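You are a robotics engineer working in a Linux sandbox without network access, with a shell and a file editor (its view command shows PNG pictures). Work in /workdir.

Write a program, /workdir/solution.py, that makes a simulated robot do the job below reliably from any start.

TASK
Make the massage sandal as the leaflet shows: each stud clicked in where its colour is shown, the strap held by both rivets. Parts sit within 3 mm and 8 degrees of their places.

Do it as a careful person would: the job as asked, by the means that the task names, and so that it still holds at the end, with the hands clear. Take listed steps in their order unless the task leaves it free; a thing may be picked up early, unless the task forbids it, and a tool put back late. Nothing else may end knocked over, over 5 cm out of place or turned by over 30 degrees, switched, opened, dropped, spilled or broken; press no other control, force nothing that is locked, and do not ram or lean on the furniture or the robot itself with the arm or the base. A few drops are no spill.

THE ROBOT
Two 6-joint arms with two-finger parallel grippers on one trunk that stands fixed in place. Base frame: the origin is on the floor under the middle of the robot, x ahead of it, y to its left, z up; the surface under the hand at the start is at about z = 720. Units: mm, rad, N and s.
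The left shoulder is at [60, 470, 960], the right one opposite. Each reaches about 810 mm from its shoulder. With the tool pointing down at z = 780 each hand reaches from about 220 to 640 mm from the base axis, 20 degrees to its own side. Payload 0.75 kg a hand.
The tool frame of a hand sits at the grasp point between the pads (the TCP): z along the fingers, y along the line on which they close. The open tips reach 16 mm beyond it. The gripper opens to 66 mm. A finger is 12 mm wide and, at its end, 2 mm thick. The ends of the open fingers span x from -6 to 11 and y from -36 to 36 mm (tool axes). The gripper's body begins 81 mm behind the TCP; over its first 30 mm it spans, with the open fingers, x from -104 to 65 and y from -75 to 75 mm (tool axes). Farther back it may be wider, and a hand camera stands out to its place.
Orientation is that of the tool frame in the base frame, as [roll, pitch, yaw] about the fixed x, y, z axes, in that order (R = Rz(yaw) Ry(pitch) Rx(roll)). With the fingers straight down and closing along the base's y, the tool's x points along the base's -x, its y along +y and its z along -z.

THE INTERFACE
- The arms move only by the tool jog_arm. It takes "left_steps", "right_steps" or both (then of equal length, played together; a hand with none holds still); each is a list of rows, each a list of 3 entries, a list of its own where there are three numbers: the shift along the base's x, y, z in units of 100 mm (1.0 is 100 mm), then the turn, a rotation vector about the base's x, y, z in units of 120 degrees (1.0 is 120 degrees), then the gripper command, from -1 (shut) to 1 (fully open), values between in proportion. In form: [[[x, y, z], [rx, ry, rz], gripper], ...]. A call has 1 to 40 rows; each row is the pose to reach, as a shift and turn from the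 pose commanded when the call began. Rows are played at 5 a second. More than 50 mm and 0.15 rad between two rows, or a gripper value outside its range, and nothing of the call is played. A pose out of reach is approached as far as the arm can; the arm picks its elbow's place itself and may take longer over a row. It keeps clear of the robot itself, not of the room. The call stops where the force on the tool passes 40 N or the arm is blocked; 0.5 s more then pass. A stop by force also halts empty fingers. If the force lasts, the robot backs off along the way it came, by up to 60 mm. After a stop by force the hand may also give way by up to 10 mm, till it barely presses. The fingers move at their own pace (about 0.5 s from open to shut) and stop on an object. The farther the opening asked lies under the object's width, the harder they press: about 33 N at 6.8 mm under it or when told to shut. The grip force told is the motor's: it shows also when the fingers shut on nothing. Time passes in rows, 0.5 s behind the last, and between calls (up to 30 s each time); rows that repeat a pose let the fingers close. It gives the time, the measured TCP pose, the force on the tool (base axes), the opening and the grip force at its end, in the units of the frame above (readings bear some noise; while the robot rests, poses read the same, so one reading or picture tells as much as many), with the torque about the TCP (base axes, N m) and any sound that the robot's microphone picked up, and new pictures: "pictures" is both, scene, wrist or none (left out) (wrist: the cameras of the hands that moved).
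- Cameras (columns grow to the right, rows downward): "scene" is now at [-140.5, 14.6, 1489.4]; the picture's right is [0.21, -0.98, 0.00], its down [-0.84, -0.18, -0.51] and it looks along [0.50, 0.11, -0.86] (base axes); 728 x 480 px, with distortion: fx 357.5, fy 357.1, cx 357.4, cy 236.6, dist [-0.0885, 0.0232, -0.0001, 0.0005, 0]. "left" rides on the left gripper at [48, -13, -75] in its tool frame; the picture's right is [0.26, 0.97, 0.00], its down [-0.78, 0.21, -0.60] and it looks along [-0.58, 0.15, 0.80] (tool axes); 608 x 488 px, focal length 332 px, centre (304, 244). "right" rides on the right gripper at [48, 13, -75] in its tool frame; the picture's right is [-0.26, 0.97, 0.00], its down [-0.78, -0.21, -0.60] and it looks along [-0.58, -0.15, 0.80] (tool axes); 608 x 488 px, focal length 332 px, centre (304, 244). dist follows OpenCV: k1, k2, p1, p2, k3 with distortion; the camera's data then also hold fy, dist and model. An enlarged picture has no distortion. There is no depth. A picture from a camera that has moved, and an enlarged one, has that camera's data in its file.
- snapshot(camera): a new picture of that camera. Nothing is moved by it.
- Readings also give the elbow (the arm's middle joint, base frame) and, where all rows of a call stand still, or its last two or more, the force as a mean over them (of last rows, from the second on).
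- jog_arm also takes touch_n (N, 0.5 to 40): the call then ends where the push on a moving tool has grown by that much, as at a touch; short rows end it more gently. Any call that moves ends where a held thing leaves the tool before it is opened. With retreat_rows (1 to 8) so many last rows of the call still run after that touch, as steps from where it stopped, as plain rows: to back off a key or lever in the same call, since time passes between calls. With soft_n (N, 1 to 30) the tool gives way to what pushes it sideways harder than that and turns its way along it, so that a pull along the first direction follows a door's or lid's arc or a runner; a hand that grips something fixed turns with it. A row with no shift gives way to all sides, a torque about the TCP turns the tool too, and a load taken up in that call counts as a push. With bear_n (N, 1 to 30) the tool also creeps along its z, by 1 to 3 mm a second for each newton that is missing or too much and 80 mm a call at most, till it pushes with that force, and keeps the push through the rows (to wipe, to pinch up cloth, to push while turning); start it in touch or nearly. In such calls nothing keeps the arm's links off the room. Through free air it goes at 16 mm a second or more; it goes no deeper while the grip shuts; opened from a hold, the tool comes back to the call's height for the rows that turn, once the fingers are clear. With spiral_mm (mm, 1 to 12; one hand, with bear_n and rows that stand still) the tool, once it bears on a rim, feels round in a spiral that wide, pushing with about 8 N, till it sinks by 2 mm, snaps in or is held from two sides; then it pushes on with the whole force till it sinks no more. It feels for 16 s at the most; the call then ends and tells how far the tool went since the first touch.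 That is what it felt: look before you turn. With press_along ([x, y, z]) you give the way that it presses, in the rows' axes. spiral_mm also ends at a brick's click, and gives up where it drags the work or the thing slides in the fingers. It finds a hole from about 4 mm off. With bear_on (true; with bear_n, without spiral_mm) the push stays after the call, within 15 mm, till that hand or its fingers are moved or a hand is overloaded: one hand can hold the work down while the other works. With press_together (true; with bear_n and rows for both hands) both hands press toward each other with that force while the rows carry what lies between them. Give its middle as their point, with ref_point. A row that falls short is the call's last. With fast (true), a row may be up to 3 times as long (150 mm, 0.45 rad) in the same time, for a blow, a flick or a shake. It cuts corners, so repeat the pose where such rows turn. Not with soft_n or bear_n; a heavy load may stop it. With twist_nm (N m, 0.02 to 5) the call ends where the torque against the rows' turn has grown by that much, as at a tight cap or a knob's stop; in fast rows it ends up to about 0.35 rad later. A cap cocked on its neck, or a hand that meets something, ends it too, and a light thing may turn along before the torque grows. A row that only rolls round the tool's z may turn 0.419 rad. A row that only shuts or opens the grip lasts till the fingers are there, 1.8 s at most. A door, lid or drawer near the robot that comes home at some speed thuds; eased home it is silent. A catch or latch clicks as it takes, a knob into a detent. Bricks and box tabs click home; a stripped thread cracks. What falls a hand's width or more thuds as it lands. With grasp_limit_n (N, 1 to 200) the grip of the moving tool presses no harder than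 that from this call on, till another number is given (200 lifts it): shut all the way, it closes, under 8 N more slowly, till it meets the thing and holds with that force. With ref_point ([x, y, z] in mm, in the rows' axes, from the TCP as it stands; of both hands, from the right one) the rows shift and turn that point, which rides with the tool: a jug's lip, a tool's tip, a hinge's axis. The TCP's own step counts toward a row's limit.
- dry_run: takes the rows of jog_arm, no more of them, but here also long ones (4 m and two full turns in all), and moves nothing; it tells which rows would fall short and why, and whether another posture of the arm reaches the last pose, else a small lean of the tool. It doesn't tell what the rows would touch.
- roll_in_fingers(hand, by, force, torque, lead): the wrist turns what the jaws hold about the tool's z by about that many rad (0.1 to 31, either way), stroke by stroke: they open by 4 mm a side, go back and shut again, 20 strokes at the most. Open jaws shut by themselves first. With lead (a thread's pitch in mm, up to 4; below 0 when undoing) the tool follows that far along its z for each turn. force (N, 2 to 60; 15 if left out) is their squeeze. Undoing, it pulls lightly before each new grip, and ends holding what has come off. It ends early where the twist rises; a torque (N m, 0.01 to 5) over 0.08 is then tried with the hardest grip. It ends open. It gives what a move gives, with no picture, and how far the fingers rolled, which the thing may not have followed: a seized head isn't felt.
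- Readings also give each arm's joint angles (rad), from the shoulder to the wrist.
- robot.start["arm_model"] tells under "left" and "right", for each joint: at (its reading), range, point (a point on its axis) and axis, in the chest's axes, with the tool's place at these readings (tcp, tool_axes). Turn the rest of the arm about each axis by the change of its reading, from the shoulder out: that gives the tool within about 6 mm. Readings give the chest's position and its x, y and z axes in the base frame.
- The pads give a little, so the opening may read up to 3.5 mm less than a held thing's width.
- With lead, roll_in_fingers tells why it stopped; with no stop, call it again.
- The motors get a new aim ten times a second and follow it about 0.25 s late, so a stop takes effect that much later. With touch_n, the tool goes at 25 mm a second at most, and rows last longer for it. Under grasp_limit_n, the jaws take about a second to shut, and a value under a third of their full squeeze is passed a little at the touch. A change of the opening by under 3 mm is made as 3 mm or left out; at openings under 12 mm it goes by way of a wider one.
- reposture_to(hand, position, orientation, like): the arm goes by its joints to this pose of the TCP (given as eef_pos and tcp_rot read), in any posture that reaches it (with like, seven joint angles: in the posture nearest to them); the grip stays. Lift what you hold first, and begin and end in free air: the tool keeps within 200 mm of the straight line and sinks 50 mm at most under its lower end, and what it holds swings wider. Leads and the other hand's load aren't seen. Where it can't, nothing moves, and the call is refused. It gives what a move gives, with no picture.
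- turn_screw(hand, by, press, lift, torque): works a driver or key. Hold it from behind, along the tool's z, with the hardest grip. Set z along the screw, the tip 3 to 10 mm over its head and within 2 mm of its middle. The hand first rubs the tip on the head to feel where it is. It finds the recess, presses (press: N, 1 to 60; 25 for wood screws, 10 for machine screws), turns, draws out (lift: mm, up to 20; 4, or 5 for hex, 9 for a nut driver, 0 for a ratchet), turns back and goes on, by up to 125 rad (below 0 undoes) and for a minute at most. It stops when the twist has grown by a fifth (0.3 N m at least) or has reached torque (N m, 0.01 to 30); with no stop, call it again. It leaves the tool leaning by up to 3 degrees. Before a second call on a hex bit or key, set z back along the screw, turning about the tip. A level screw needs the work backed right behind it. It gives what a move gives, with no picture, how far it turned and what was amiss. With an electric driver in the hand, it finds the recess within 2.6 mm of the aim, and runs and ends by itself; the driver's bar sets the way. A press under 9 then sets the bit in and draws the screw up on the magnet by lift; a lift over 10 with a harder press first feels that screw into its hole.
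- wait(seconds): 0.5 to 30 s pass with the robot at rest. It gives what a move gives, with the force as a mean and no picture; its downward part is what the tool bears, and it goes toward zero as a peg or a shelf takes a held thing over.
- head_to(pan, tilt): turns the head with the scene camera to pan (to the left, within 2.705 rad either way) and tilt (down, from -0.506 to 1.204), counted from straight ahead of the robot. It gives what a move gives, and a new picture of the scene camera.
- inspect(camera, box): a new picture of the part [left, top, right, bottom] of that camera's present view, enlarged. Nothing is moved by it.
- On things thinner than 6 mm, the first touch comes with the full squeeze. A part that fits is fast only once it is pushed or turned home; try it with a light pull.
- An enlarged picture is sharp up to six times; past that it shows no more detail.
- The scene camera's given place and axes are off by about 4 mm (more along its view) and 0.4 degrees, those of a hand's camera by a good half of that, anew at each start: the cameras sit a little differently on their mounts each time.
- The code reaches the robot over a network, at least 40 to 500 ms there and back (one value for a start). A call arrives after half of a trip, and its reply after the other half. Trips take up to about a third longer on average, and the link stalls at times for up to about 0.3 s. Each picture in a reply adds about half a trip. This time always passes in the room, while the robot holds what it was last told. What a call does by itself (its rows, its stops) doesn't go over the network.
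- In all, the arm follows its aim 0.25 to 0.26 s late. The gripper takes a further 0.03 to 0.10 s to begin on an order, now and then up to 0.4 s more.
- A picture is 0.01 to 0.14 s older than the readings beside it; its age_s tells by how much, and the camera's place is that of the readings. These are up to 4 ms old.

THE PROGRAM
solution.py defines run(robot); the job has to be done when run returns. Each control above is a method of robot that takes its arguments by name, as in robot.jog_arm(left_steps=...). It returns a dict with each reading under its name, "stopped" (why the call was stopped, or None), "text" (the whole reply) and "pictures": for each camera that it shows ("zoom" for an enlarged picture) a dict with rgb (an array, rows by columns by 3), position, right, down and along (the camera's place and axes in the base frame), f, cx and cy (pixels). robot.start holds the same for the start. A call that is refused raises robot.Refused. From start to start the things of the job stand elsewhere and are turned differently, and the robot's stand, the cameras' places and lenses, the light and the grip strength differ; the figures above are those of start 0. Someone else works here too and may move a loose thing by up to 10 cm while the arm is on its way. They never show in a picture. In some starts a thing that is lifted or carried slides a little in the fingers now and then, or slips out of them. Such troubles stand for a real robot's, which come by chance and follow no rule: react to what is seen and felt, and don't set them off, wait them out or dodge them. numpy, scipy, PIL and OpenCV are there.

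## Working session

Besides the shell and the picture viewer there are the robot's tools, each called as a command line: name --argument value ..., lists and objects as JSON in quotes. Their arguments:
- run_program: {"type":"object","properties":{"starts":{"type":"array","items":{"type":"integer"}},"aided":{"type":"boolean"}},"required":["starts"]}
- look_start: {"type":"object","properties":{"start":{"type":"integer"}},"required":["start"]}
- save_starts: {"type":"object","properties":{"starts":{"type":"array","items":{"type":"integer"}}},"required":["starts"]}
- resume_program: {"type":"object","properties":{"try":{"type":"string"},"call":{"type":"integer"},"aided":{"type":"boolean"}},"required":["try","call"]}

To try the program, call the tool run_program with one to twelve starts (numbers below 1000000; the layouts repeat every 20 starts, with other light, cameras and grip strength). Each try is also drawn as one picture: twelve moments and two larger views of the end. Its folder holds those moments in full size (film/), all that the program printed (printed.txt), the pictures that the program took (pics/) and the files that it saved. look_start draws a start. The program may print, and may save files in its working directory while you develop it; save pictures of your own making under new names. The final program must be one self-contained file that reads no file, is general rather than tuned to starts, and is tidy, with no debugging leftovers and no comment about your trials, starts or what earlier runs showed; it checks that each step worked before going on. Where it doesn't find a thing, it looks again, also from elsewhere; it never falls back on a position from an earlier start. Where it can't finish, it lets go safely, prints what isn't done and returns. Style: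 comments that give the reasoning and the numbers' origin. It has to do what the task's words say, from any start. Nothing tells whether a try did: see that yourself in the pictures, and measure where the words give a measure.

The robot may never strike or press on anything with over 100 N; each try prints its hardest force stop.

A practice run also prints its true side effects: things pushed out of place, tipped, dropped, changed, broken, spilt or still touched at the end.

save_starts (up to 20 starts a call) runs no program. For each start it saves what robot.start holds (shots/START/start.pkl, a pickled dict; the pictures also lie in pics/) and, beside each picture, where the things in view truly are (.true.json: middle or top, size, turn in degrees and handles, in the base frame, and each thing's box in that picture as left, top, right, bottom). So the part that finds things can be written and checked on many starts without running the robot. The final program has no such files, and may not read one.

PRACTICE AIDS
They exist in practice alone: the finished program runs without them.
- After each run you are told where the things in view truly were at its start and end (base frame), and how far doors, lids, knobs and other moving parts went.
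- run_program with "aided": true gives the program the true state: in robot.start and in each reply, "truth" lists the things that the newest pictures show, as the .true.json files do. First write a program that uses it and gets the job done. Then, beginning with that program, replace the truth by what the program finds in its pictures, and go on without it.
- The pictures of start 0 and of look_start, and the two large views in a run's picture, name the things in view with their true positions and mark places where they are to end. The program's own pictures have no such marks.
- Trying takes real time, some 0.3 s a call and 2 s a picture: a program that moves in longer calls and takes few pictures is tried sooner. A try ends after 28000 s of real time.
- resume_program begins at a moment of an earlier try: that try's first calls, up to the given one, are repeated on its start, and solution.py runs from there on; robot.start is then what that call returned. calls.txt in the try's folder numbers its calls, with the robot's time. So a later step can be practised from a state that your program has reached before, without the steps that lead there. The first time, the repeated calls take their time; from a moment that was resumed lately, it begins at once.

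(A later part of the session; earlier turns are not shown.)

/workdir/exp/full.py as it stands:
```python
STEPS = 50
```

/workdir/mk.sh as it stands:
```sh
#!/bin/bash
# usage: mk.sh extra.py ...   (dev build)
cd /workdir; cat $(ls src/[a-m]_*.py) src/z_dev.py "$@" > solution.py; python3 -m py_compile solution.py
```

```bash
cd /workdir; cat src/e_plan.py; ./mk.sh exp/full.py
```

```text
# ---------------------------------------------------------------- planning
@functools.lru_cache(None)
def hand_points(side, opening):
    """Points on the hand's lower surface in the tool frame, and their distance from the tips."""
    points = []
    for z in (16.5, 13, 9, 5, 0, -5, -11, -17, -25, -35, -45, -58, -70):
        low, high, thick = finger_section(z)
        ys = opening / 2 + np.linspace(0, thick, int(thick / 10) + 2)
        points.append(box(np.linspace(low, high, int((high - low) / 12) + 2), np.r_[ys, -ys], (z,)))
    points += [box(np.linspace(-20, 27, 4), np.linspace(-75, 75, 11), (-81,)),              # the rail
               box((35, 50, 65), np.linspace(-18, 18, 4) - 13 * side, (-81, -95, -110)),    # the camera
               box((-104, -85, -65, -45), (-21, -7, 7, 21), (-94,)),                        # its counterpart
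               box((-113,), (-21, -7, 7, 21), (-120,))]
    points = np.concatenate(points)
    return points, norm((points - TIP)[:, ::2])


class Ground:
    """What the hand must keep clear of: the chart of heights, grown sideways by margins."""

    MARGINS = (0, 2, 4, 8, 16)

    def __init__(self, heights, doubt):
        self.doubt, self.random = doubt, np.random.default_rng(doubt)
        self.charts = np.array([cv2.dilate(heights, cv2.getStructuringElement(cv2.MORPH_ELLIPSE, (m + 1, m + 1)))
                                for m in self.MARGINS])

    def gap(self, points, margin=4):
        return points[..., 2] - self.charts[(margin, *Chart.index(points))]

    def tightness(self, arm, position, axes, opening):
        """0 if the hand has room to spare, 2 if it is tight, 6 if it may graze, else infinite.

        The tips may all but touch. Farther up, allowance is made for a hand that truly is
        2 or 3 mm lower and turned by 2 or 3 degrees."""
        points, far = hand_points(arm.side, round(opening))
        points, margin = position + points @ axes.T, (far > 20).astype(int) + (far > 60)
        for more, needed, tightness in ((0, 0.04 * far - 1, np.inf), (1, np.minimum(0.2 * far - 1.5, 2 + 0.035 * far), 6),
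                                        (2, np.minimum(0.3 * far - 2, 3 + 0.055 * far), 2)):
            if np.any(self.gap(points, margin + more) < needed):
                return tightness
        return 0

    def cost(self, arm, position, axes, opening, height=45, tightest=2):
        """How awkward it is to come down to this pose from that height."""
        slack = arm.slack(position, axes)
        if slack > 0:
            slack = min(slack, arm.slack(position + UP * height, axes))
        tightness = self.tightness(arm, position, axes, opening) if slack > 0 else np.inf
        if tightness > tightest:
            return np.inf
        # After failures chance has a say, so that the same way is not tried again and again.
        return 5 * max(0, 1 - slack / 0.35) ** 2 + tightness + min(self.doubt, 3) * self.random.random()

    def hover(self, arm, position, axes, opening):
        """How high over a pose the hand is safe before its camera has told where it truly is."""
        points = position + hand_points(arm.side, round(opening))[0] @ axes.T
        return max(45.0, 14 - self.gap(points).min())


def hold_angle(axes, axis):
    """The angle from the fingers to the stem, above 0 toward the camera's side."""
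    return np.arctan2(axes[:, 0] @ axis, axes[:, 2] @ axis)


def hold_point(angle):
    """Where in the tool frame the head's underside should be at this hold angle."""
    axis = np.array([np.sin(angle), 0, np.cos(angle)])
    if abs(angle) > 1.0:        # only to lay it down anew: the head's middle 3.5 mm within the pads
        return TIP - UP * 3.5 + axis * Shape.wall / 2
    # The pads cover the head's side, but end 2.8 mm short of its underside, so that
    # they are clear of the sole when the stud is home.
    share = np.clip(angle / 0.87, -1, 1)
    return TIP + [TIP_HALF * share, 0, 0] + axis * (2.8 + TIP_HALF * (1 - abs(share)) * abs(axis[0]))


def held_to_set_in(arm):
    """Whether the hand holds its part by the head, with the stem free and about ahead."""
    return arm.load[1][2, 2] > 0.45 and arm.width > 2 * PIN + 2


# How to grip a part: the tool's axes, the part's origin in the tool frame, the width
# between the pads when they hold it, and their opening before that.
Grasp = collections.namedtuple('Grasp', 'cost arm axes point width opening', defaults=(None,) * 5)


def cheapest(options, nothing=Grasp(np.inf)):
    """The option whose first entry, its cost, is least."""
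    return min(options, key=lambda option: option[0], default=nothing)


def strap_hold(side, tilt):
    """The strap's pose in the tool frame, with the jaws on the two edges of the arch's top."""
    axes = ry(np.arctan(SLOPE)) @ lean(side * np.pi / 2, tilt)
    return (3, 0, 6) - axes.T @ arch(np.mean(BAND), np.array([np.pi / 2]), 2)[0], axes.T


def tool_for(pose, load):
    """The tool's pose at which a thing that is held like load has this pose."""
    axes = pose[1] @ load[1].T
    return pose[0] - axes @ load[0], axes


# Nearly upright, the hand's camera sees most of both seams and the studs before and behind the strap.
STRAP_HOLDS = [(4 * abs(tilt - 0.12), strap_hold(side, tilt)) for side in (1, -1) for tilt in (-0.3, -0.1, 0.1, 0.3, 0.5)]
AZIMUTHS = np.radians(np.arange(0, 360, 15))
# The hand's body touches the table beyond about -42 and 54 degrees. A stud that lies
# flat is thus picked at one end of this range and set in at the other.
TILTS = np.radians([-40, -30, -20, -10, 0, 10, 20, 30, 40, 50])
HOLD_RANGE = np.radians([-44, 56])


class Planner:
    """Chooses arms, grasps, holes and places by trying all and adding up their awkwardness."""

    def __init__(self, world, arms, without, doubt):
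        self.world, self.arms = world, arms
        self.ground = Ground(world.heights(without), doubt)
        self.known = {}

    def feasible(self, part, grasps, tightest=2):
        """Those of these grasps that an arm can reach, each with its whole cost."""
        for grasp, arm in itertools.product(grasps, self.arms):
            if norm((part.centre - arm.shoulder)[:2]) < 760:
                cost = self.ground.cost(arm, part.centre - grasp.axes @ grasp.point, grasp.axes, grasp.opening,
                                        tightest=tightest)
                if cost < np.inf:
                    yield grasp._replace(cost=grasp.cost + cost, arm=arm)

    def grasps(self, part, tilts=TILTS):
        """All ways to grip a part across its head with level jaws."""
        azimuths = AZIMUTHS if abs(part.axis[2]) > 0.95 else azimuth_of(part.axis) + np.array([0, np.pi])
        width = 2 * part.shape.radius
        return self.feasible(part, (
            Grasp(0.3 * abs(tilt), None, axes, hold_point(hold_angle(axes, part.axis)), width, width + 13)
            for azimuth, tilt in itertools.product(azimuths, tilts) for axes in [lean(azimuth, tilt)]))

    def cramped_grasps(self, part):
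        """Ways to grip a part that lies close to something: by head or stem with the jaws
        rolled about it, or from end to end. They open less, and serve only to lay it elsewhere."""
        shape, axis = part.shape, part.axis
        azimuths = AZIMUTHS if abs(axis[2]) > 0.95 else azimuth_of(axis) + np.array([0, np.pi])
        holds = [(1 + 4 * abs(roll), turn(axis * roll) @ heading(azimuth + np.pi / 2), along, width)
                 for azimuth in azimuths for roll in (0, 0.2, -0.2, 0.4, -0.4)[:1 if abs(axis[2]) > 0.95 else 5]
                 for along, width in ((-shape.wall / 2, 2 * shape.radius), (0.75 * shape.stem, 2 * PIN))]
        holds += [(2, side * axis, (shape.stem - shape.height) / 2, shape.stem + shape.height)
                  for side in (1, -1) if abs(axis[2]) < 0.5]
        found = []
        for (cost, jaws, along, width), tilt, (depth, play) in itertools.product(holds, TILTS, ((3, 10), (2, 6))):
            axes = lean(azimuth_of(jaws) - np.pi / 2, tilt)
            axes = turn_onto(axes[:, 1], jaws) @ axes
            # The fingers widen by 20 degrees; on the stem they must lean away from the head by as much.
            if along < 0.5 * shape.stem or abs(hold_angle(axes, axis)) > 1.88:
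                found.append(Grasp(cost + 0.3 * abs(tilt) + (10 - play) / 2, None, axes,
                                   TIP - UP * depth - axes.T @ axis * along, width, width + play))
        return self.feasible(part, found, 6)

    def setting(self, arm, kind, angle):
        """The best way to set in a stud that is held at this angle: cost, hole and azimuth."""
        key = arm.name, kind, round(angle, 2)
            world, best = self.world, (np.inf, None, None)
            for k in world.open_holes(kind) if HOLD_RANGE[0] < angle < HOLD_RANGE[1] else ():
                seat = world.on_sole(world.seat(k))
                own, other = (norm((seat - arm.shoulder * (1, s, 1))[:2]) for s in (1, -1))
                # Far holes come first, while no stud stands before them; each arm keeps to
                # its end; and past 15 degrees the camera sees the stem under the head.
                extra = (0.01 * (world.sole[0][0] + 120 - seat[0]) + 0.003 * (own - other + 400)
                         + 2 * max(0, 0.3 - angle) + 3 * max(0, angle - 0.7))
                if within(world.on_board(rectangle(*np.outer(BOARD_HALF, (-1, 1)))), seat) < 0:
                    extra += 6      # pressing here would tip the sole over the board's edge
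                for azimuth in AZIMUTHS:
                    axes = lean(azimuth, angle)
                    cost = self.ground.cost(arm, seat - axes @ hold_point(angle), axes, 2 * SHAPES[kind].radius + 7)
                    best = cheapest([best, (cost + extra, k, azimuth)])
            self.known[key] = best

    def direct(self, part, tilts=TILTS):
        """The best grasp after which the part can be set in at once."""
        return cheapest(g._replace(cost=g.cost + self.setting(g.arm, part.kind, hold_angle(g.axes, part.axis))[0])
                        for g in self.grasps(part, tilts))

    def places(self, kind):
        """Free places on the board and ways to lie there that allow a direct grasp, best first."""
            found = []
            for local in box(np.arange(-100, 101, 25), np.arange(-275, 276, 25), (BOARD,)):
                spot = self.world.on_board(local)
                if self.ground.gap(spot + CIRCLE * 10).min() < -1:
                    continue
                for azimuth in AZIMUTHS[::2]:
                    part = Part(kind, spot, -UP, BOARD).rest(heading(azimuth), BOARD)
                    cost = self.direct(part, TILTS[[0, -1]]).cost
                    if cost < np.inf:
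                        # It may roll, so it should lie well inside the board's edges.
                        found.append((cost + max(0, 70 - (BOARD_HALF - np.abs(local[:2])).min()) / 30, part))
            self.known[kind] = sorted(found, key=lambda f: f[0])
        return self.known[kind]

    def laying(self, arm, kind, point, axis, opening, start):
        """The best way to lay down a part that is held so: cost and the tool's pose."""
        leans = []
        for tilt in TILTS:
            along = lean(0, tilt) @ axis
            # Let go from 30 degrees it still falls onto its side, more surely if its stem is the lower end.
            if -0.55 < along[2] < 0.5:
                leans.append((max(-4 * along[2], 8 * along[2]) + 0.3 * abs(tilt), tilt, along))
        best = (np.inf, None, None)
        for extra, tilt, along in sorted(leans, key=lambda option: option[0])[:2]:
            height = BOARD + SHAPES[kind].rest_height(along)
            for later, part in self.places(kind):
                if later + extra > best[0]:
                    break
                axes = lean(azimuth_of(part.axis) - azimuth_of(along), tilt)
                position = np.r_[part.centre[:2], height] - axes @ point
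                cost = later + extra + 0.004 * norm(part.centre - start)
                best = cheapest([best, (cost + self.ground.cost(arm, position + UP * 2, axes, opening), position, axes)])
        return best

    def relay(self, part):
        """The best grasp after which the part can be laid down better."""
        best = Grasp(np.inf)
        for grasps in (self.grasps, self.cramped_grasps):
            tried = set()
            for g in sorted(grasps(part), key=lambda g: g.cost):
                axis = g.axes.T @ part.axis
                key = g.arm, g.width, *np.round(axis, 1)
                if key not in tried and g.cost < best.cost:
                    tried.add(key)
                    cost = self.laying(g.arm, part.kind, g.point, axis, g.opening, part.centre)[0]
                    best = cheapest([best, g._replace(cost=g.cost + cost)])
            if best.cost < 9 and not self.ground.doubt:
                break
        return best

    def strap_cost(self, arm, pose, load):
        return self.ground.cost(arm, *tool_for(pose, load), FULL_OPENING, 50)

    def strap_aside(self, arm, load):
        """The best place to set the strap down out of the way, and take it from later: cost and pose."""
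        world, best = self.world, (np.inf, None)
        if 'aside' not in self.known:
            # The table beside the board's ends is bare. It ends 35 mm before the board does.
            spots = world.on_board(box((-90, -40, 10, 60), (-500, -450, -400, 400, 450, 500), (TABLE,)))
            if set(STUDS) <= world.clicked:     # on the board it can pass from arm to arm
                spots = np.r_[spots, world.on_board(box(range(-85, 90, 34), range(-135, 140, 30), (BOARD,)))]
            things = np.array([part.middle for part in world.parts] + [world.sole[0]])
            self.known['aside'] = [
                (6 * np.exp(-norm(things - spot) / 90).sum(), (spot - rz(yaw) @ (24, 0, -PEG), rz(yaw)))
                for spot in spots if self.ground.gap(spot + CIRCLE * 45).min() > -1 for yaw in AZIMUTHS[::2]]
        for crowding, pose in self.known['aside']:
            cost = crowding + 0.003 * norm(pose[0] - world.sole[0])
            if cost < best[0]:
                cost += self.strap_cost(arm, pose, load)
            if cost < best[0] and set(STUDS) <= world.clicked:
                cost += self.strap_grasp(pose, False)[0]
            best = cheapest([best, (cost, pose)])
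        return best

    def strap_grasp(self, pose, aside):
        """The best hold on the strap, to set it aside or on the sole: cost, arm and load."""
        best = (np.inf, None, None)
        for arm, (extra, load) in itertools.product(self.arms, STRAP_HOLDS):
            cost = extra + self.strap_cost(arm, pose, load)
            if cost < best[0]:
                cost += self.strap_aside(arm, load)[0] if aside else self.strap_cost(arm, self.world.sole, load)
            best = cheapest([best, (cost, arm, load)])
        return best

    def pressing(self, top):
        """The best way to press on a dome with shut fingers: cost, arm, point of the tool and its axes."""
        found = []
        for arm, azimuth, tilt in itertools.product(self.arms, AZIMUTHS, TILTS[2:]):
            axes, point = lean(azimuth, tilt), TIP + (TIP_HALF * np.clip(tilt / 0.3, -1, 1), 0, 0)
            found.append((self.ground.cost(arm, top - axes @ point, axes, 0) + 4 * abs(tilt), arm, point, axes))
        return cheapest(found)

    def viewpoint(self, point, distance, arms):
        """An arm and a pose whose camera looks nearly straight down on a point ahead of the fingers."""
        found = []
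        for arm, azimuth, tilt in itertools.product(arms, AZIMUTHS[::2], np.radians([-30, -15, 0, 15, 30])):
            axes = lean(azimuth, tilt)
            position = point - axes[:, 2] * distance
            sight = point - position - axes @ arm.lens.origin
            cost = (self.ground.cost(arm, position, axes, 40, 0) + 3 * angle_between(sight, -UP)
                    + 0.2 * np.abs(arm.joints_for(position, axes) - arm.joints())[3:].max()
                    + 0.004 * norm(point - arm.shoulder))
            found.append((cost, arm, position, axes))
        return cheapest(found)

    def route(self, arm, goal):
        """Joint angles up to the goal. Where the hand would come near things, the shoulder lifts it."""
        start = arm.joints()
        points = hand_points(arm.side, round(max(arm.opening, arm.read('grip_width'))))[0]
        points = np.concatenate([points] + [piece.at(*arm.load)[::3] for piece in pieces_of(arm.kind)])
        path = np.linspace(start, goal, int(np.abs((goal - start) * (20, 16, 12, 8, 8, 5)).max()) + 2)
        lifts = np.zeros(len(path))
        for k, q in enumerate(path):
            while lifts[k] < 0.8:
                position, axes = arm.forward(q - np.eye(6)[1] * lifts[k])
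                if self.ground.gap(position - arm.offset + points @ axes.T).min() > (13 if k in (0, len(path) - 1) else 25):
                    break
                lifts[k] += 0.02
        numbers = np.arange(len(path))
        path[:, 1] -= (lifts - 0.025 * np.maximum(np.abs(numbers - numbers[:, None]) - 1, 0)).max(1)
        return [*path, goal]


# The sole slides, and a stud spins in its hole. Pulled by a stud, the sole follows like a
# trailer; how readily it turns depends on the radius of gyration of its support (mm).
GYRATION = (60.0, 95.0)


def sole_cost(world, arms, places, yaws):
    """How badly the sole would lie at each of these poses."""
    holes = places[:, None] + np.exp(1j * yaws)[:, None] * (HOLES[:, 0] + 1j * HOLES[:, 1])
    near, far = np.sort([np.abs(holes - complex(*arm.shoulder[:2])) for arm in arms], 0)
    local = (holes - complex(*world.board[0][:2])) * np.exp(-1j * azimuth_of(world.board[1][:, 0]))
    # A part needs about 38 mm to the sole, here taken as 190 mm between two half circles, to be gripped.
    parts = (np.array([complex(*part.middle[:2]) for part in world.parts]) - places[:, None]) * np.exp(-1j * yaws)[:, None]
    crowding = (np.maximum(48 + 38 - np.abs(parts - np.clip(parts.real, -100, 90)), 0) ** 2).sum(1) / 15 ** 2
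    # Pointing down, a hand reaches 585 mm from its shoulder; tilted, it reaches about 700.
    return (crowding + (np.maximum(near - 530, 0) ** 2).mean(1) / 30 ** 2
            + np.maximum(near.max(1) - 585, 0) ** 2 / 25 ** 2 + (np.maximum(far - 620, 0) ** 2).mean(1) / 70 ** 2
            + (np.maximum(np.abs(local.real) - BOARD_HALF[0] + 15, 0) ** 2).max(1) / 12 ** 2)


def plan_tow(world, arms, k, grasp, heights, guess=None):
    """Three pulls on the stud in hole k that bring the sole to a better pose: gain and pulls.

    Random pulls are played through with the trailer's law; the best breed the next round."""
    random = np.random.default_rng(k)
    blocked = cv2.distanceTransform((heights > BOARD + 3).astype(np.uint8), cv2.DIST_L2, 3)
    free = cv2.distanceTransform((heights <= BOARD + 3).astype(np.uint8), cv2.DIST_L2, 3)
    trouble = np.maximum(14 - (free - blocked) * Chart.cell, 0) ** 2 / 100
    lever = complex(*HOLES[k, :2])
    edge = np.r_[SOLE_EDGE, (SOLE_EDGE + np.roll(SOLE_EDGE, 1, 0)) / 2] @ [1, 1j, 0] - lever
    wrist = -grasp.axes @ (grasp.point + UP * HAND) - grasp.arm.shoulder

    def outcome(pulls, gyration):
        pin = np.full(len(pulls), complex(*world.on_sole(HOLES[k])[:2]))
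        yaw, worst = np.full(len(pulls), azimuth_of(world.sole[1][:, 0])), 0
        for step in np.repeat(pulls.T / 4, 4, 0):
            yaw = yaw + (np.conj(lever * np.exp(1j * yaw)) * step).imag / (gyration ** 2 + abs(lever) ** 2)
            pin = pin + step
            rim = pin[:, None] + edge * np.exp(1j * yaw)[:, None]
            reach = np.hypot(np.abs(pin + complex(*wrist[:2])), SOLE + wrist[2])
            worst = np.maximum(worst, trouble[Chart.index(np.dstack([rim.real, rim.imag]))].max(1)
                               + np.maximum(reach - 590, 0) ** 2 / 20)
        return sole_cost(world, arms, pin - lever * np.exp(1j * yaw), yaw) + 2 * worst + 0.003 * np.abs(pulls).sum(1)

    best = np.zeros((1, 3), complex) if guess is None else np.array([guess, np.zeros(3)])
    for scatter, count in ((70, 900), (30, 400), (14, 300), (6, 200)):
        noise = random.normal(0, scatter, (count, 3, 2)) @ [1, 1j]
        pulls = np.r_[best, best[random.integers(len(best), size=count)] + noise * (random.random((count, 3)) < 0.7)]
        costs = np.mean([outcome(pulls, gyration) for gyration in GYRATION], 0)
        best = pulls[np.argsort(costs)[:12]]
    return outcome(np.zeros((1, 3), complex), GYRATION[0])[0] - costs.min(), best[0]
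```

run_program --starts '[1,22,23,24]' --aided true

```text
start 1: the program ran to its end; ended at 625 s after 369 calls; force stops 0; side effects: massage stud7 is still touched; picture: runs/023_start1/film.png
truly, at the start (base frame, mm): wooden sandal sole middle [472.0, 0.0, 742.0], turned -90.0 degrees; black sandal strap middle [339.0, 54.0, 763.0], turned -18.0 degrees; large red massage stud middle [420.0, 210.0, 747.0], turned -90.0 degrees; medium yellow massage stud middle [370.0, 260.0, 746.0], turned -90.0 degrees; small blue massage stud middle [420.0, -210.0, 746.0], turned -90.0 degrees; large red massage stud middle [540.0, -210.0, 740.0], turned 88.0 degrees; medium yellow massage stud middle [537.0, 178.0, 738.0], turned -80.0 degrees; small blue massage stud middle [384.0, 155.0, 736.0], turned 49.0 degrees; medium yellow massage stud middle [517.0, -245.0, 738.0], turned -35.0 degrees; large red massage stud middle [488.0, 319.0, 741.0], turned 81.0 degrees; medium yellow massage stud middle [434.0, -305.0, 738.0], turned 5.0 degrees; small blue massage stud middle [420.0, 260.0, 746.0], turned -90.0 degrees; brass rivet middle [335.0, -180.0, 736.0], turned 5.0 degrees; brass rivet middle [310.0, -242.0, 736.0], turned 19.0 degrees; grey work board middle [410.0, 0.0, 732.0], turned -90.0 degrees
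truly, at the end (base frame, mm): wooden sandal sole middle [355.0, 1.0, 742.0], turned -134.0 degrees; black sandal strap middle [328.0, -501.0, 753.0], turned 61.0 degrees; large red massage stud middle [420.0, 210.0, 747.0], turned -90.0 degrees; medium yellow massage stud middle [370.0, 260.0, 746.0], turned -90.0 degrees; small blue massage stud middle [279.0, -85.0, 755.0], turned 166.0 degrees; large red massage stud middle [540.0, -210.0, 740.0], turned 88.0 degrees; medium yellow massage stud middle [537.0, 177.0, 738.0], turned -80.0 degrees; small blue massage stud middle [396.0, 70.0, 755.0], turned 120.0 degrees; medium yellow massage stud middle [517.0, -246.0, 738.0], turned -35.0 degrees; large red massage stud middle [431.0, 79.0, 805.0], turned 21.0 degrees; medium yellow massage stud middle [434.0, -305.0, 738.0], turned 5.0 degrees; small blue massage stud middle [420.0, 260.0, 746.0], turned -90.0 degrees; brass rivet middle [335.0, -180.0, 736.0], turned 5.0 degrees; brass rivet middle [310.0, -242.0, 736.0], turned 19.0 degrees; grey work board middle [410.0, 0.0, 732.0], turned -90.0 degrees; white wipe middle [774.0, 109.0, 750.0], its own corners [[768.0, 187.0, 747.0], [707.0, 45.0, 721.0], [821.0, 21.0, 720.0], [792.0, 181.0, 744.0]], 58% lying open

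start 22: the program ran to its end; ended at 746 s after 462 calls; force stops 0; side effects: none; picture: runs/023_start22/film.png
truly, at the start (base frame, mm): wooden sandal sole middle [471.0, 10.0, 742.0], turned -91.0 degrees; black sandal strap middle [308.0, 48.0, 763.0], turned -58.0 degrees; large red massage stud middle [397.0, 186.0, 741.0], turned -123.0 degrees; medium yellow massage stud middle [336.0, 274.0, 738.0], turned -139.0 degrees; small blue massage stud middle [415.0, -199.0, 746.0], turned -91.0 degrees; large red massage stud middle [508.0, -199.0, 741.0], turned 17.0 degrees; medium yellow massage stud middle [472.0, 220.0, 746.0], turned -91.0 degrees; small blue massage stud middle [322.0, 181.0, 736.0], turned 172.0 degrees; medium yellow massage stud middle [563.0, -219.0, 730.0], turned 25.0 degrees; large red massage stud middle [538.0, 252.0, 741.0], turned -135.0 degrees; medium yellow massage stud middle [404.0, -288.0, 738.0], turned -125.0 degrees; small blue massage stud middle [434.0, 317.0, 736.0], turned -63.0 degrees; brass rivet middle [365.0, -198.0, 743.0], turned -91.0 degrees; brass rivet middle [334.0, -216.0, 736.0], turned 134.0 degrees; grey work board middle [409.0, 11.0, 732.0], turned -91.0 degrees
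truly, at the end (base frame, mm): wooden sandal sole middle [344.0, -41.0, 742.0], turned -54.0 degrees; black sandal strap middle [314.0, 517.0, 753.0], turned -26.0 degrees; large red massage stud middle [397.0, 186.0, 741.0], turned -123.0 degrees; medium yellow massage stud middle [251.0, -61.0, 728.0], turned 55.0 degrees; small blue massage stud middle [415.0, -199.0, 746.0], turned -91.0 degrees; large red massage stud middle [508.0, -199.0, 741.0], turned 17.0 degrees; medium yellow massage stud middle [313.0, 33.0, 756.0], turned -149.0 degrees; small blue massage stud middle [322.0, 179.0, 737.0], turned -99.0 degrees; medium yellow massage stud middle [563.0, -219.0, 730.0], turned 25.0 degrees; large red massage stud middle [538.0, 252.0, 741.0], turned -135.0 degrees; small blue massage stud middle [341.0, -41.0, 755.0], turned 89.0 degrees; brass rivet middle [365.0, -198.0, 743.0], turned -91.0 degrees; brass rivet middle [334.0, -217.0, 736.0], turned -135.0 degrees; grey work board middle [409.0, 11.0, 732.0], turned -91.0 degrees

start 23: the program ran to its end; ended at 1164 s after 716 calls; force stops 0; side effects: none; picture: runs/023_start23/film.png
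truly, at the start (base frame, mm): wooden sandal sole middle [539.0, -217.0, 742.0], turned -59.0 degrees; black sandal strap middle [311.0, -166.0, 763.0], turned 83.0 degrees; large red massage stud middle [395.0, -26.0, 741.0], turned 108.0 degrees; medium yellow massage stud middle [329.0, 35.0, 738.0], turned -56.0 degrees; small blue massage stud middle [420.0, -410.0, 746.0], turned -90.0 degrees; large red massage stud middle [470.0, -410.0, 747.0], turned -90.0 degrees; medium yellow massage stud middle [470.0, 10.0, 746.0], turned -90.0 degrees; small blue massage stud middle [297.0, -29.0, 736.0], turned 19.0 degrees; medium yellow massage stud middle [509.0, -469.0, 738.0], turned 0.0 degrees; large red massage stud middle [437.0, 189.0, 730.0], turned 61.0 degrees; medium yellow massage stud middle [420.0, -460.0, 746.0], turned -90.0 degrees; small blue massage stud middle [392.0, 107.0, 736.0], turned -88.0 degrees; brass rivet middle [311.0, -443.0, 736.0], turned -60.0 degrees; brass rivet middle [315.0, -477.0, 736.0], turned 53.0 degrees; grey work board middle [410.0, -200.0, 732.0], turned -90.0 degrees; cream brush cup middle [610.0, -570.0, 768.0], turned -90.0 degrees
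truly, at the end (base frame, mm): wooden sandal sole middle [324.0, -149.0, 742.0], turned -87.0 degrees; black sandal strap middle [473.0, -692.0, 753.0], turned -86.0 degrees; large red massage stud middle [338.0, -105.0, 756.0], turned 135.0 degrees; medium yellow massage stud middle [324.0, -186.0, 756.0], turned -48.0 degrees; medium yellow massage stud middle [338.0, -70.0, 756.0], turned -2.0 degrees; large red massage stud middle [437.0, 189.0, 730.0], turned 61.0 degrees; medium yellow massage stud middle [311.0, -231.0, 756.0], turned -49.0 degrees; small blue massage stud middle [315.0, 18.0, 737.0], turned -94.0 degrees; brass rivet middle [309.0, -443.0, 736.0], turned -60.0 degrees; brass rivet middle [312.0, -477.0, 736.0], turned 52.0 degrees; grey work board middle [409.0, -200.0, 732.0], turned -90.0 degrees; pale blue toothbrush middle [715.0, 91.0, 727.0], turned 95.0 degrees; white wipe middle [774.0, -91.0, 750.0], its own corners [[768.0, -13.0, 747.0], [707.0, -155.0, 721.0], [821.0, -179.0, 720.0], [792.0, -19.0, 744.0]], 58% lying open; yellow tape roll middle [780.0, -48.0, 735.0], turned -50.0 degrees

start 24: the program ran to its end; ended at 1360 s after 983 calls; force stops 0; side effects: none; picture: runs/023_start24/film.png
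truly, at the start (base frame, mm): wooden sandal sole middle [458.0, -64.0, 742.0], turned -7.0 degrees; black sandal strap middle [362.0, 80.0, 763.0], turned 51.0 degrees; large red massage stud middle [435.0, 217.0, 741.0], turned -10.0 degrees; medium yellow massage stud middle [346.0, 359.0, 738.0], turned 49.0 degrees; small blue massage stud middle [420.0, -160.0, 746.0], turned -90.0 degrees; large red massage stud middle [539.0, -185.0, 741.0], turned 83.0 degrees; medium yellow massage stud middle [500.0, 232.0, 738.0], turned 6.0 degrees; small blue massage stud middle [329.0, 271.0, 736.0], turned 29.0 degrees; medium yellow massage stud middle [536.0, -242.0, 738.0], turned -96.0 degrees; large red massage stud middle [503.0, 348.0, 741.0], turned -32.0 degrees; medium yellow massage stud middle [447.0, -245.0, 738.0], turned 84.0 degrees; small blue massage stud middle [448.0, 366.0, 736.0], turned 30.0 degrees; brass rivet middle [370.0, -160.0, 743.0], turned -90.0 degrees; brass rivet middle [396.0, -262.0, 736.0], turned 14.0 degrees; grey work board middle [410.0, 50.0, 732.0], turned -90.0 degrees
truly, at the end (base frame, mm): wooden sandal sole middle [387.0, 100.0, 742.0], turned -12.0 degrees; black sandal strap middle [318.0, 545.0, 753.0], turned 33.0 degrees; large red massage stud middle [348.0, 124.0, 756.0], turned -40.0 degrees; medium yellow massage stud middle [342.0, 88.0, 756.0], turned 95.0 degrees; small blue massage stud middle [384.0, 97.0, 755.0], turned 142.0 degrees; large red massage stud middle [539.0, -185.0, 741.0], turned 83.0 degrees; medium yellow massage stud middle [423.0, 90.0, 756.0], turned 107.0 degrees; small blue massage stud middle [323.0, -124.0, 740.0], turned -64.0 degrees; medium yellow massage stud middle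 [539.0, -243.0, 738.0], turned -9.0 degrees; large red massage stud middle [473.0, 106.0, 756.0], turned 115.0 degrees; medium yellow massage stud middle [340.0, -4.0, 738.0], turned 86.0 degrees; small blue massage stud middle [354.0, -65.0, 740.0], turned -153.0 degrees; brass rivet middle [396.0, -264.0, 736.0], turned -76.0 degrees
```

```bash
cd /workdir; for s in 1 22; do echo "=== $s"; grep -E "^---|FAILED|^PICK|^USE|^LAY|^SET|^PRESSED|ASIDE|STOPPED|Error|^tow|^clicked|^options" runs/023_start$s/log.txt | cut -c1-220; done; sed -E 's/[LR](re|bl|ye)[+-][0-9]+>(lay|[0-9]\([0-3]\)) //g' /tmp/p1.txt /tmp/p2.txt | cut -c1-200
```

```text
=== 1
--- step at call 5 t 12.4 cpu 0.68
options [('re', 2.0), ('re', 2.0), ('re', inf), ('bl', inf), ('bl', 1.9), ('bl', 2.3), ('ye', 2.0), ('ye', inf), ('ye', inf), ('ye', inf)]
PICK right blue [423.4, -208.1, 745.0] [-0.0, -0.0, -1.0] tool [-0.09, 0.33, -0.94] angle 20.0 width 13.0 26.0
USE blue 19.94 1.82 9 0.0
SET blue 9 True 9.22 ([478.0, -114.0, 755.0], 165.0, 0)
--- step at call 71 t 134.3 cpu 6.02
tow? () [(8.4, 'right', 9)]
tow? ('strap',) [(10.7, 'right', 9)]
PICK STRAP left 3.34 [-0.2, -0.1, -0.98]
FAILED the strap is not where it was
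--- step at call 82 t 159.4 cpu 8.76
tow? () [(6.8, 'right', 9)]
tow? ('strap',) [(10.7, 'right', 9)]
PICK STRAP right 3.1 [-0.2, 0.1, -0.98]
ASIDE 3.05 [311.8, -519.1, 727.0]
--- step at call 106 t 206.6 cpu 12.62
tow? () [(10.7, 'right', 9)]
--- step at call 135 t 258.0 cpu 17.55
options [('re', 1.3), ('re', 1.3), ('re', 1.6), ('bl', 0.4), ('bl', 1.7), ('ye', 1.6), ('ye', 1.2), ('ye', 2.6), ('ye', 2.6)]
PICK left blue [389.7, 153.7, 736.5] [0.78, -0.62, -0.0] tool [0.0, 0.0, -1.0] angle -90.0 width 13.0 26.0
LAY 2.58 [392.3, 154.3, 736.5] [0.87, 0.5, 0.0] [0.0, 0.0, -1.0]
--- step at call 160 t 309.5 cpu 24.65
options [('re', 1.3), ('re', 1.3), ('re', 1.6), ('bl', -2.7), ('bl', 1.7), ('ye', 1.6), ('ye', 1.2), ('ye', 2.6), ('ye', 2.6)]
PICK left blue [399.5, 155.4, 736.5] [0.88, 0.48, -0.0] tool [0.56, 0.31, -0.77] angle 50.0 width 13.0 26.0
USE blue 48.84 2.08 2 0.0
FAILED the blue part does not go into its hole
--- step at call 267 t 450.6 cpu 31.29
USE blue 49.88 2.54 2 4.45
SET blue 2 True 10.02 ([396.0, 70.0, 755.0], 120.0, 0)
--- step at call 308 t 508.9 cpu 33.74
options [('re', 1.3), ('re', 1.3), ('re', 1.6), ('bl', 2.5), ('ye', 1.6), ('ye', 1.6), ('ye', 2.6), ('ye', 2.6)]
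PICK left red [490.1, 319.2, 739.0] [-0.0, -0.0, -1.0] tool [0.17, 0.3, -0.94] angle 20.0 width 20 33
USE red 21.8 1.23 0 0.0
FAILED the sole is not where it was
--- step at call 337 t 554.9 cpu 39.55
USE red 21.8 1.43 0 0.52
FAILED the sole is not where it was
--- step at call 348 t 579.5 cpu 41.51
USE red 21.8 1.53 0 4.45
FAILED the sole is not where it was
--- step at call 359 t 603.3 cpu 43.4
USE red 21.8 1.48 0 0.0
FAILED the sole is not where it was
clicked {9, 2}
=== 22
--- step at call 5 t 13.1 cpu 0.59
options [('re', 1.9), ('re', 1.9), ('re', 2.0), ('bl', inf), ('bl', 2.9), ('bl', 2.0), ('ye', 1.9), ('ye', 2.5), ('ye', 6.6), ('ye', inf)]
PICK left yellow [464.3, 221.6, 745.0] [-0.0, -0.0, -1.0] tool [0.3, 0.17, -0.94] angle 20.0 width 16 29
USE yellow 17.05 1.79 1 5.76
SET yellow 1 True 10.35 ([489.0, 89.0, 756.0], -156.0, 0)
--- step at call 74 t 131.1 cpu 6.03
tow? () [(5.8, 'left', 1)]
tow? ('strap',) [(7.8, 'left', 1)]
PICK STRAP left 3.13 [-0.2, 0.1, -0.98]
FAILED the strap stands the other way round
--- step at call 85 t 155.4 cpu 8.96
tow? () [(5.7, 'left', 1)]
tow? ('strap',) [(7.8, 'left', 1)]
PICK STRAP left 3.51 [-0.2, 0.1, -0.98]
FAILED the strap stands the other way round
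--- step at call 96 t 180.5 cpu 11.78
tow? () [(5.8, 'left', 1)]
tow? ('strap',) [(7.8, 'left', 1)]
PICK STRAP left 3.53 [-0.2, 0.1, -0.98]
FAILED the strap stands the other way round
--- step at call 107 t 205.4 cpu 14.67
tow? () [(5.9, 'left', 1)]
tow? ('strap',) [(7.7, 'left', 1)]
PICK STRAP left 3.58 [-0.2, -0.1, -0.98]
ASIDE 2.99 [297.4, 526.0, 727.0]
--- step at call 131 t 253.4 cpu 18.85
tow? () [(7.8, 'left', 1)]
--- step at call 160 t 299.7 cpu 23.71
options [('re', 2.6), ('re', 2.6), ('re', 1.4), ('bl', 1.9), ('bl', -1.6), ('bl', 1.2), ('ye', -1.4), ('ye', 0.8), ('ye', 5.3)]
PICK left blue [429.8, 315.0, 736.5] [0.2, -0.98, -0.0] tool [0.13, -0.63, -0.77] angle 50.0 width 13.0 26.0
USE blue 49.13 3.16 5 4.45
SET blue 5 True 11.02 ([338.0, -36.0, 755.0], 89.0, 1)
--- step at call 269 t 457.4 cpu 29.84
options [('re', 2.6), ('re', 1.4), ('re', 2.6), ('bl', 2.1), ('bl', 1.2), ('ye', -1.4), ('ye', 0.8), ('ye', 5.4)]
PICK left yellow [333.4, 275.0, 738.0] [0.82, 0.57, 0.0] tool [0.53, 0.36, -0.77] angle 50.0 width 16 29
USE yellow 50.34 3.4 4 6.02
SET yellow 4 False -94.59 ([313.0, 33.0, 756.0], -149.0, 0)
--- step at call 321 t 536.1 cpu 34.47
options [('re', 2.6), ('re', 1.4), ('re', 2.6), ('bl', 2.1), ('bl', 1.2), ('ye', -2.2), ('ye', 0.8), ('ye', 5.3)]
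PICK right yellow [247.8, -61.4, 728.0] [0.81, -0.58, 0.0] tool [0.52, -0.38, -0.77] angle 50.0 width 16 29
FAILED the fingers do not get round a yellow part
--- step at call 357 t 587.9 cpu 39.0
options [('re', 3.0), ('re', 1.5), ('re', 2.8), ('bl', 3.8), ('bl', 1.3), ('ye', -1.3), ('ye', 1.3), ('ye', 7.1)]
PICK right yellow [247.8, -61.4, 728.0] [0.81, -0.59, 0.0] tool [0.52, -0.38, -0.77] angle 50.0 width 16 29
FAILED the fingers do not get round a yellow part
--- step at call 392 t 640.8 cpu 43.73
options [('re', 3.3), ('re', 1.6), ('re', 3.1), ('bl', 5.5), ('bl', 1.4), ('ye', -0.8), ('ye', 3.2), ('ye', 8.4)]
PICK right yellow [247.8, -61.4, 728.0] [0.81, -0.58, 0.0] tool [0.52, -0.37, -0.77] angle 50.0 width 16 29
FAILED the fingers do not get round a yellow part
--- step at call 428 t 693.9 cpu 49.72
options [('re', 3.2), ('re', 2.2), ('re', 3.3), ('bl', 5.2), ('bl', 1.6), ('ye', 3.9), ('ye', 0.5), ('ye', 10.5)]
PICK right yellow [247.8, -61.4, 728.0] [0.82, -0.58, 0.0] tool [0.53, -0.37, -0.77] angle 50.0 width 16 29
FAILED the fingers do not get round a yellow part
clicked {1, 5}
0 12 Lstrap>aside TOW(420,148,-36|3) Lye-130[stem r0 p10]>lay Rye+80[head r-11 p10]>lay Lstrap>sole Rbr+70>lay Lbr+50>10(2) Rbr-90>lay Lbr+50>11(2) OK 49s
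1 12 Lstrap>aside TOW(361,-3,-138|0) Lstrap>sole Rbr-50>lay Lbr-40>11(0) Rbr+71[end r0 p10]>lay Lbr+50>10(2) OK 53s
2 12 Lstrap>aside TOW(357,11,-47|1) Rye+140[stem r0 p10]>lay Lstrap>aside Rstrap>sole Rbr+40>11(0) Rbr-90[head r-22 p6]>lay Lbr+50>10(2) OK 31s
3 12 Rstrap>aside TOW(347,-187,-54|3) TOW(343,-126,-56|1) Rye+110[stem r-11 p10]>lay Rstrap>sole Rbr-110>lay Rbr+50>10(2) Rbr+50>11(2) OK 60s
4 12 TOW(392,-75,-5|1) Rye+76[end r0 p10]>lay Lye+110[stem r-11 p10]>lay Lye+50>1(5) Lstrap>aside Rstrap>sole Rbr+30>11(0) Rbr-120>lay Rbr-40>10(0) OK 36s
5 12 Rstrap>aside TOW(395,-57,-63|1) Lye-90[head r22 p6]>lay Rstrap>sole Rbr-100>lay Rbr+50>11(2) Rbr+80>lay Rbr+50>10(6) OK 49s
6 12 Rstrap>aside TOW(405,-55,-49|1) Rstrap>sole Rbr+50>11(2) Rbr+50>10(3) OK 30s
7 12 Rstrap>aside TOW(386,-88,-212|1) Rye+71[end r0 p10]>lay Lre+40>3(5) Rstrap>sole Rbr-110>lay Rbr-40>10(0) Rbr-120>lay Rbr+50>11(2) OK 35s
8 12 Rstrap>aside TOW(396,-131,-125|2) Rye+90[head r11 p10]>lay Rre-140[stem r0 p10]>lay FAIL no part that is still needed can be taken [('yellow', [548.0, 153.0, 738.0], [-0.9, -0.5, -0.0]), ('brass'
9 12 TOW(446,-157,-174|4) Rye+110[stem r0 p10]>lay Lye-130[stem r0 p10]>lay Lstrap>aside TOW(405,-67,-238|1) Lye+120[stem r11 p10]>lay Rye-90[head r11 p10]>lay Lstrap>sole Rbr+50>11(2) Rbr+80>lay Rbr-
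10 12 Lstrap>aside TOW(354,74,124|1) Rye-80[head r-11 p10]>lay Lstrap>sole Rbr+120[stem r0 p10]>lay Rbr+50>10(3) Rbr+29[end r0 p10]>lay Rbr+50>11(4) OK 27s
11 11 TOW(391,-65,-4|2) Rye-110[stem r0 p10]>lay Lye+39[end r0 p10]>lay Rstrap>sole Rbr+30>11(0) FAIL no part that is still needed can be taken [] 39s
12 12 Lstrap>aside TOW(367,43,-35|2) TOW(337,-27,-84|0) Rye-100[head r-11 p10]>lay Lye-7[end r0 p10]>lay Lstrap>aside Rstrap>sole Rbr+20>11(1) Rbr+103[end r0 p10]>lay Lbr+50>10(2) OK 59s
13 12 Rstrap>aside TOW(394,-115,-11|1) Rye+130[stem r0 p10]>lay Rstrap>sole Rbr-130>lay Rbr-40>11(0) Rbr-120[stem r0 p10]>lay Rbr-40>10(0) OK 58s
14 12 TOW(386,116,-22|1) Rye+29[end r0 p10]>lay Lstrap>sole Rbr-60>lay Lbr+50>10(0) Rbr+40>11(4) OK 31s
15 12 Rstrap>aside TOW(365,-57,-42|0) Lye+90[head r0 p10]>lay FAIL no part that is still needed can be taken [('yellow', [384.0, -339.0, 738.0], [-0.9, 0.5, -0.0]), ('brass', [340.0, -296.0, 736.0], [
16 12 TOW(384,-111,-27|1) Lye+50>6(5) Lre-130[stem r0 p10]>lay Lbl+8[end r0 p10]>lay Rstrap>aside FAIL no part that is still needed can be taken [('yellow', [508.0, 163.0, 738.0], [0.8, -0.7, -0.0]), 
17 12 Rstrap>aside TOW(355,83,-47|1) Rye+114[stem r10 p10]>lay Rstrap>sole Rbr-110>lay Lbr+50>10(2) Rbr+50>11(4) OK 35s
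18 11 TOW(387,85,-16|2) Rye+80[head r-11 p10]>lay Lstrap>aside FAIL no part that is still needed can be taken [('brass', [396.0, -149.0, 736.0], [-0.9, -0.5, -0.0]), ('brass', [329.0, -202.0, 736.0], 
19 12 Rstrap>aside TOW(370,-14,-33|1) Lye+110[stem r0 p10]>lay Lbl-90[head r-22 p6]>lay Rstrap>sole Rbr+20>11(0) Rbr+120[stem r0 p10]>lay Rbr+50>10(3) OK 39s
```

```bash
cd /workdir; for s in 23 24; do echo "=== $s"; grep -E "^---|FAILED|^PICK|^USE|^LAY|^SET|^PRESSED|ASIDE|STOPPED|Error|^clicked" runs/023_start$s/log.txt | cut -c1-200; done
```

```text
=== 23
--- step at call 5 t 11.6 cpu 0.65
PICK right blue [425.4, -422.4, 745.0] [-0.0, -0.0, -1.0] tool [-0.09, 0.33, -0.94] angle 20.0 width 13.0 26.0
USE blue 18.98 1.5 5 1.31
SET blue 5 True 9.83 ([535.0, -217.0, 755.0], -120.0, 0)
--- step at call 71 t 124.9 cpu 6.23
PICK STRAP right 3.11 [-0.2, 0.1, -0.98]
ASIDE 3.03 [475.7, -683.9, 727.0]
--- step at call 95 t 171.8 cpu 10.46
--- step at call 125 t 213.9 cpu 16.02
PICK right yellow [335.2, 28.9, 738.0] [0.85, 0.52, 0.0] tool [0.65, 0.4, -0.64] angle -40.0 width 16 29
FAILED the fingers do not get round a yellow part
--- step at call 155 t 258.1 cpu 21.49
PICK right red [475.1, -422.0, 745.0] [-0.0, -0.0, -1.0] tool [-0.13, -0.48, -0.87] angle 30.0 width 20 33
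USE red 32.64 0.82 7 2.36
SET red 7 True 9.02 ([391.0, -271.0, 756.0], 148.0, 0)
--- step at call 214 t 357.7 cpu 28.94
PICK right blue [300.8, -40.0, 736.5] [0.3, -0.95, -0.0] tool [0.0, 0.0, -1.0] angle 90.0 width 13.0 26.0
LAY 2.53 [463.8, -155.1, 736.5] [0.0, 1.0, -0.0] [0.0, 0.0, -1.0]
--- step at call 248 t 420.7 cpu 35.3
--- step at call 273 t 458.6 cpu 39.66
PICK right blue [467.2, -153.5, 736.5] [-0.0, 1.0, -0.0] tool [-0.0, 0.64, -0.77] angle 50.0 width 13.0 26.0
USE blue 50.36 1.68 9 2.36
SET blue 9 True 9.48 ([339.0, -263.0, 755.0], -28.0, 0)
--- step at call 323 t 535.9 cpu 46.87
PICK right yellow [335.3, 29.3, 738.0] [0.81, 0.59, 0.0] tool [0.28, 0.2, -0.94] angle -70.0 width 16 29
LAY 3.08 [411.0, -130.5, 738.1] [-0.5, 0.87, 0.01] [-0.17, 0.3, -0.94]
--- step at call 352 t 591.9 cpu 54.3
PICK right yellow [405.1, -131.7, 738.0] [-0.52, 0.85, -0.0] tool [-0.34, 0.55, -0.77] angle 50.0 width 16 29
USE yellow 50.42 1.92 6 2.09
SET yellow 6 True 9.19 ([326.0, -186.0, 756.0], -48.0, 0)
--- step at call 398 t 663.4 cpu 60.11
PICK right yellow [425.0, -472.9, 745.0] [-0.0, -0.0, -1.0] tool [0.0, 0.34, -0.94] angle 20.0 width 16 29
USE yellow 19.68 1.28 8 2.36
SET yellow 8 True 9.29 ([312.0, -231.0, 756.0], -49.0, 0)
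--- step at call 434 t 716.1 cpu 65.29
PICK right red [398.0, -34.0, 739.0] [-0.0, -0.0, -1.0] tool [0.0, 0.34, -0.94] angle 20.0 width 20 33
USE red 16.72 1.67 3 2.09
SET red 3 True 9.47 ([338.0, -106.0, 756.0], 135.0, 0)
--- step at call 477 t 779.5 cpu 71.17
PICK right yellow [473.9, 1.9, 745.0] [-0.0, -0.0, -1.0] tool [0.43, 0.25, -0.87] angle 30.0 width 16 29
USE yellow 20.22 1.83 1 2.09
SET yellow 1 True 9.38 ([338.0, -70.0, 756.0], -2.0, 0)
--- step at call 546 t 869.5 cpu 77.04
PICK left blue [398.7, 100.1, 736.5] [1.0, 0.09, 0.0] tool [0.0, 0.0, -1.0] angle 90.0 width 13.0 26.0
LAY 4.96 [318.2, 14.5, 736.5] [1.0, 0.0, 0.0] [0.0, 0.0, -1.0]
--- step at call 568 t 912.0 cpu 82.43
PICK right blue [322.1, 9.8, 736.5] [1.0, -0.02, -0.0] tool [0.64, -0.01, -0.77] angle 50.0 width 13.0 26.0
FAILED the fingers do not get round a blue part
--- step at call 605 t 974.9 cpu 87.46
PICK right blue [322.1, 9.2, 736.5] [0.99, -0.13, -0.0] tool [0.64, -0.08, -0.77] angle 50.0 width 13.0 26.0
FAILED the fingers do not get round a blue part
--- step at call 641 t 1031.6 cpu 93.15
PICK right blue [322.1, 9.8, 736.5] [1.0, -0.03, -0.0] tool [0.64, -0.02, -0.77] angle 50.0 width 13.0 26.0
FAILED the fingers do not get round a blue part
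--- step at call 680 t 1101.1 cpu 99.54
PICK right blue [322.3, 9.7, 736.5] [1.0, -0.02, 0.0] tool [0.64, -0.02, -0.77] angle 50.0 width 13.0 26.0
FAILED the fingers do not get round a blue part
clicked {1, 3, 5, 6, 7, 8, 9}
=== 24
--- step at call 5 t 11.2 cpu 0.58
PICK right yellow [370.9, -157.7, 745.0] [-0.0, -0.0, -1.0] tool [-0.25, 0.43, -0.87] angle 30.0 width 16 29
FAILED it is not where it was
--- step at call 43 t 83.3 cpu 5.47
PICK right blue [421.8, -158.1, 745.0] [-0.0, -0.0, -1.0] tool [0.35, -0.35, -0.87] angle 30.0 width 13.0 26.0
FAILED a blue part is not where it was
--- step at call 57 t 114.6 cpu 11.87
PICK right blue [421.7, -158.3, 745.0] [-0.0, -0.0, -1.0] tool [-0.3, 0.17, -0.94] angle 20.0 width 13.0 26.0
USE blue 24.81 2.52 5 0.0
SET blue 5 True 9.72 ([456.0, -67.0, 755.0], 134.0, 1)
--- step at call 104 t 182.9 cpu 18.86
FAILED the holes of the sole are not in sight
--- step at call 126 t 216.4 cpu 21.75
PICK left blue [335.1, 273.7, 736.5] [0.82, 0.57, 0.0] tool [0.53, 0.37, -0.77] angle 50.0 width 13.0 26.0
FAILED the fingers do not get round a blue part
--- step at call 164 t 276.1 cpu 27.94
PICK left blue [335.1, 273.7, 736.5] [0.82, 0.57, 0.0] tool [0.53, 0.37, -0.77] angle 50.0 width 13.0 26.0
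USE blue 52.06 6.0 2 5.76
SET blue 2 False -117.2 ([395.0, -77.0, 755.0], 139.0, 0)
--- step at call 263 t 392.1 cpu 35.35
FAILED the holes of the sole are not in sight
--- step at call 284 t 426.1 cpu 38.14
PICK left yellow [346.0, 359.3, 738.0] [-0.66, -0.75, -0.0] tool [-0.42, -0.48, -0.77] angle 50.0 width 16 29
USE yellow 49.92 3.97 1 6.02
FAILED the yellow part does not go into its hole
--- step at call 376 t 533.3 cpu 46.48
USE yellow 52.72 4.32 4 6.02
SET yellow 4 False -90.47 ([370.0, -120.0, 854.0], 148.0, 10)
--- step at call 449 t 617.2 cpu 49.57
PICK STRAP left 2.92 [-0.2, -0.1, -0.98]
ASIDE 2.84 [302.2, 540.3, 727.0]
--- step at call 473 t 661.4 cpu 53.7
--- step at call 504 t 701.1 cpu 57.99
FAILED the strap is not in sight
--- step at call 511 t 709.3 cpu 59.28
FAILED the strap is not in sight
--- step at call 517 t 709.3 cpu 60.56
PICK right yellow [365.3, -114.0, 736.6] [0.76, -0.39, -0.52] tool [0.15, -0.08, -0.98] angle 48.99 width 16 29
USE yellow 48.16 5.05 4 1.83
SET yellow 4 True 9.84 ([338.0, 93.0, 756.0], 93.0, 0)
--- step at call 617 t 825.8 cpu 69.76
FAILED the strap is not in sight
--- step at call 624 t 834.0 cpu 71.08
PICK left red [504.8, 349.7, 739.0] [-0.0, -0.0, -1.0] tool [-0.17, -0.3, -0.94] angle 20.0 width 20 33
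USE red 21.69 1.21 7 0.52
SET red 7 True 9.91 ([470.0, 107.0, 756.0], 113.0, 0)
--- step at call 691 t 911.5 cpu 79.59
PICK left yellow [499.9, 234.0, 738.0] [-0.99, -0.1, -0.0] tool [-0.17, -0.02, -0.98] angle 80.0 width 16 29
LAY 3.52 [367.3, 27.2, 738.0] [1.0, 0.0, -0.0] [0.17, -0.0, -0.98]
--- step at call 715 t 956.6 cpu 86.66
PICK left yellow [369.8, 26.2, 738.0] [1.0, 0.0, 0.0] tool [0.64, 0.0, -0.77] angle 50.0 width 16 29
USE yellow 51.31 2.19 6 4.71
SET yellow 6 True 10.23 ([419.0, 93.0, 756.0], 105.0, 0)
--- step at call 753 t 1018.6 cpu 92.71
PICK left red [436.6, 219.2, 739.0] [-0.0, -0.0, -1.0] tool [0.24, 0.24, -0.94] angle 20.0 width 20 33
USE red 19.36 2.12 3 0.26
SET red 3 True 10.03 ([346.0, 129.0, 756.0], -42.0, 0)
--- step at call 788 t 1065.0 cpu 98.69
PICK left blue [451.4, 371.9, 736.5] [0.81, 0.59, 0.0] tool [0.0, 0.0, -1.0] angle -90.0 width 13.0 26.0
LAY 4.64 [459.7, 172.6, 736.5] [-0.5, -0.87, 0.0] [0.0, 0.0, -1.0]
--- step at call 812 t 1108.9 cpu 104.81
PICK left blue [457.6, 169.9, 736.5] [-0.5, -0.87, -0.0] tool [-0.32, -0.56, -0.77] angle 50.0 width 13.0 26.0
USE blue 49.7 3.16 2 0.0
SET blue 2 False -58.68 ([384.0, 97.0, 755.0], 142.0, 0)
--- step at call 863 t 1173.1 cpu 109.97
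PICK right yellow [449.0, -247.1, 738.0] [0.0, -1.0, 0.0] tool [0.0, -0.17, -0.98] angle -80.0 width 16 29
LAY 5.07 [342.3, 2.2, 738.0] [1.0, -0.0, -0.0] [0.17, 0.0, -0.98]
--- step at call 896 t 1235.7 cpu 116.74
PICK left yellow [345.8, -1.8, 738.0] [1.0, -0.04, 0.0] tool [0.64, -0.02, -0.77] angle 50.0 width 16 29
FAILED the fingers do not get round a yellow part
--- step at call 933 t 1294.0 cpu 121.88
PICK left yellow [345.8, -2.2, 738.0] [0.99, -0.11, -0.0] tool [0.64, -0.07, -0.77] angle 50.0 width 16 29
FAILED the fingers do not get round a yellow part
--- step at call 969 t 1346.1 cpu 128.42
FAILED the strap is not in sight
--- step at call 977 t 1356.1 cpu 129.85
FAILED the strap is not in sight
clicked {3, 4, 5, 6, 7}
```

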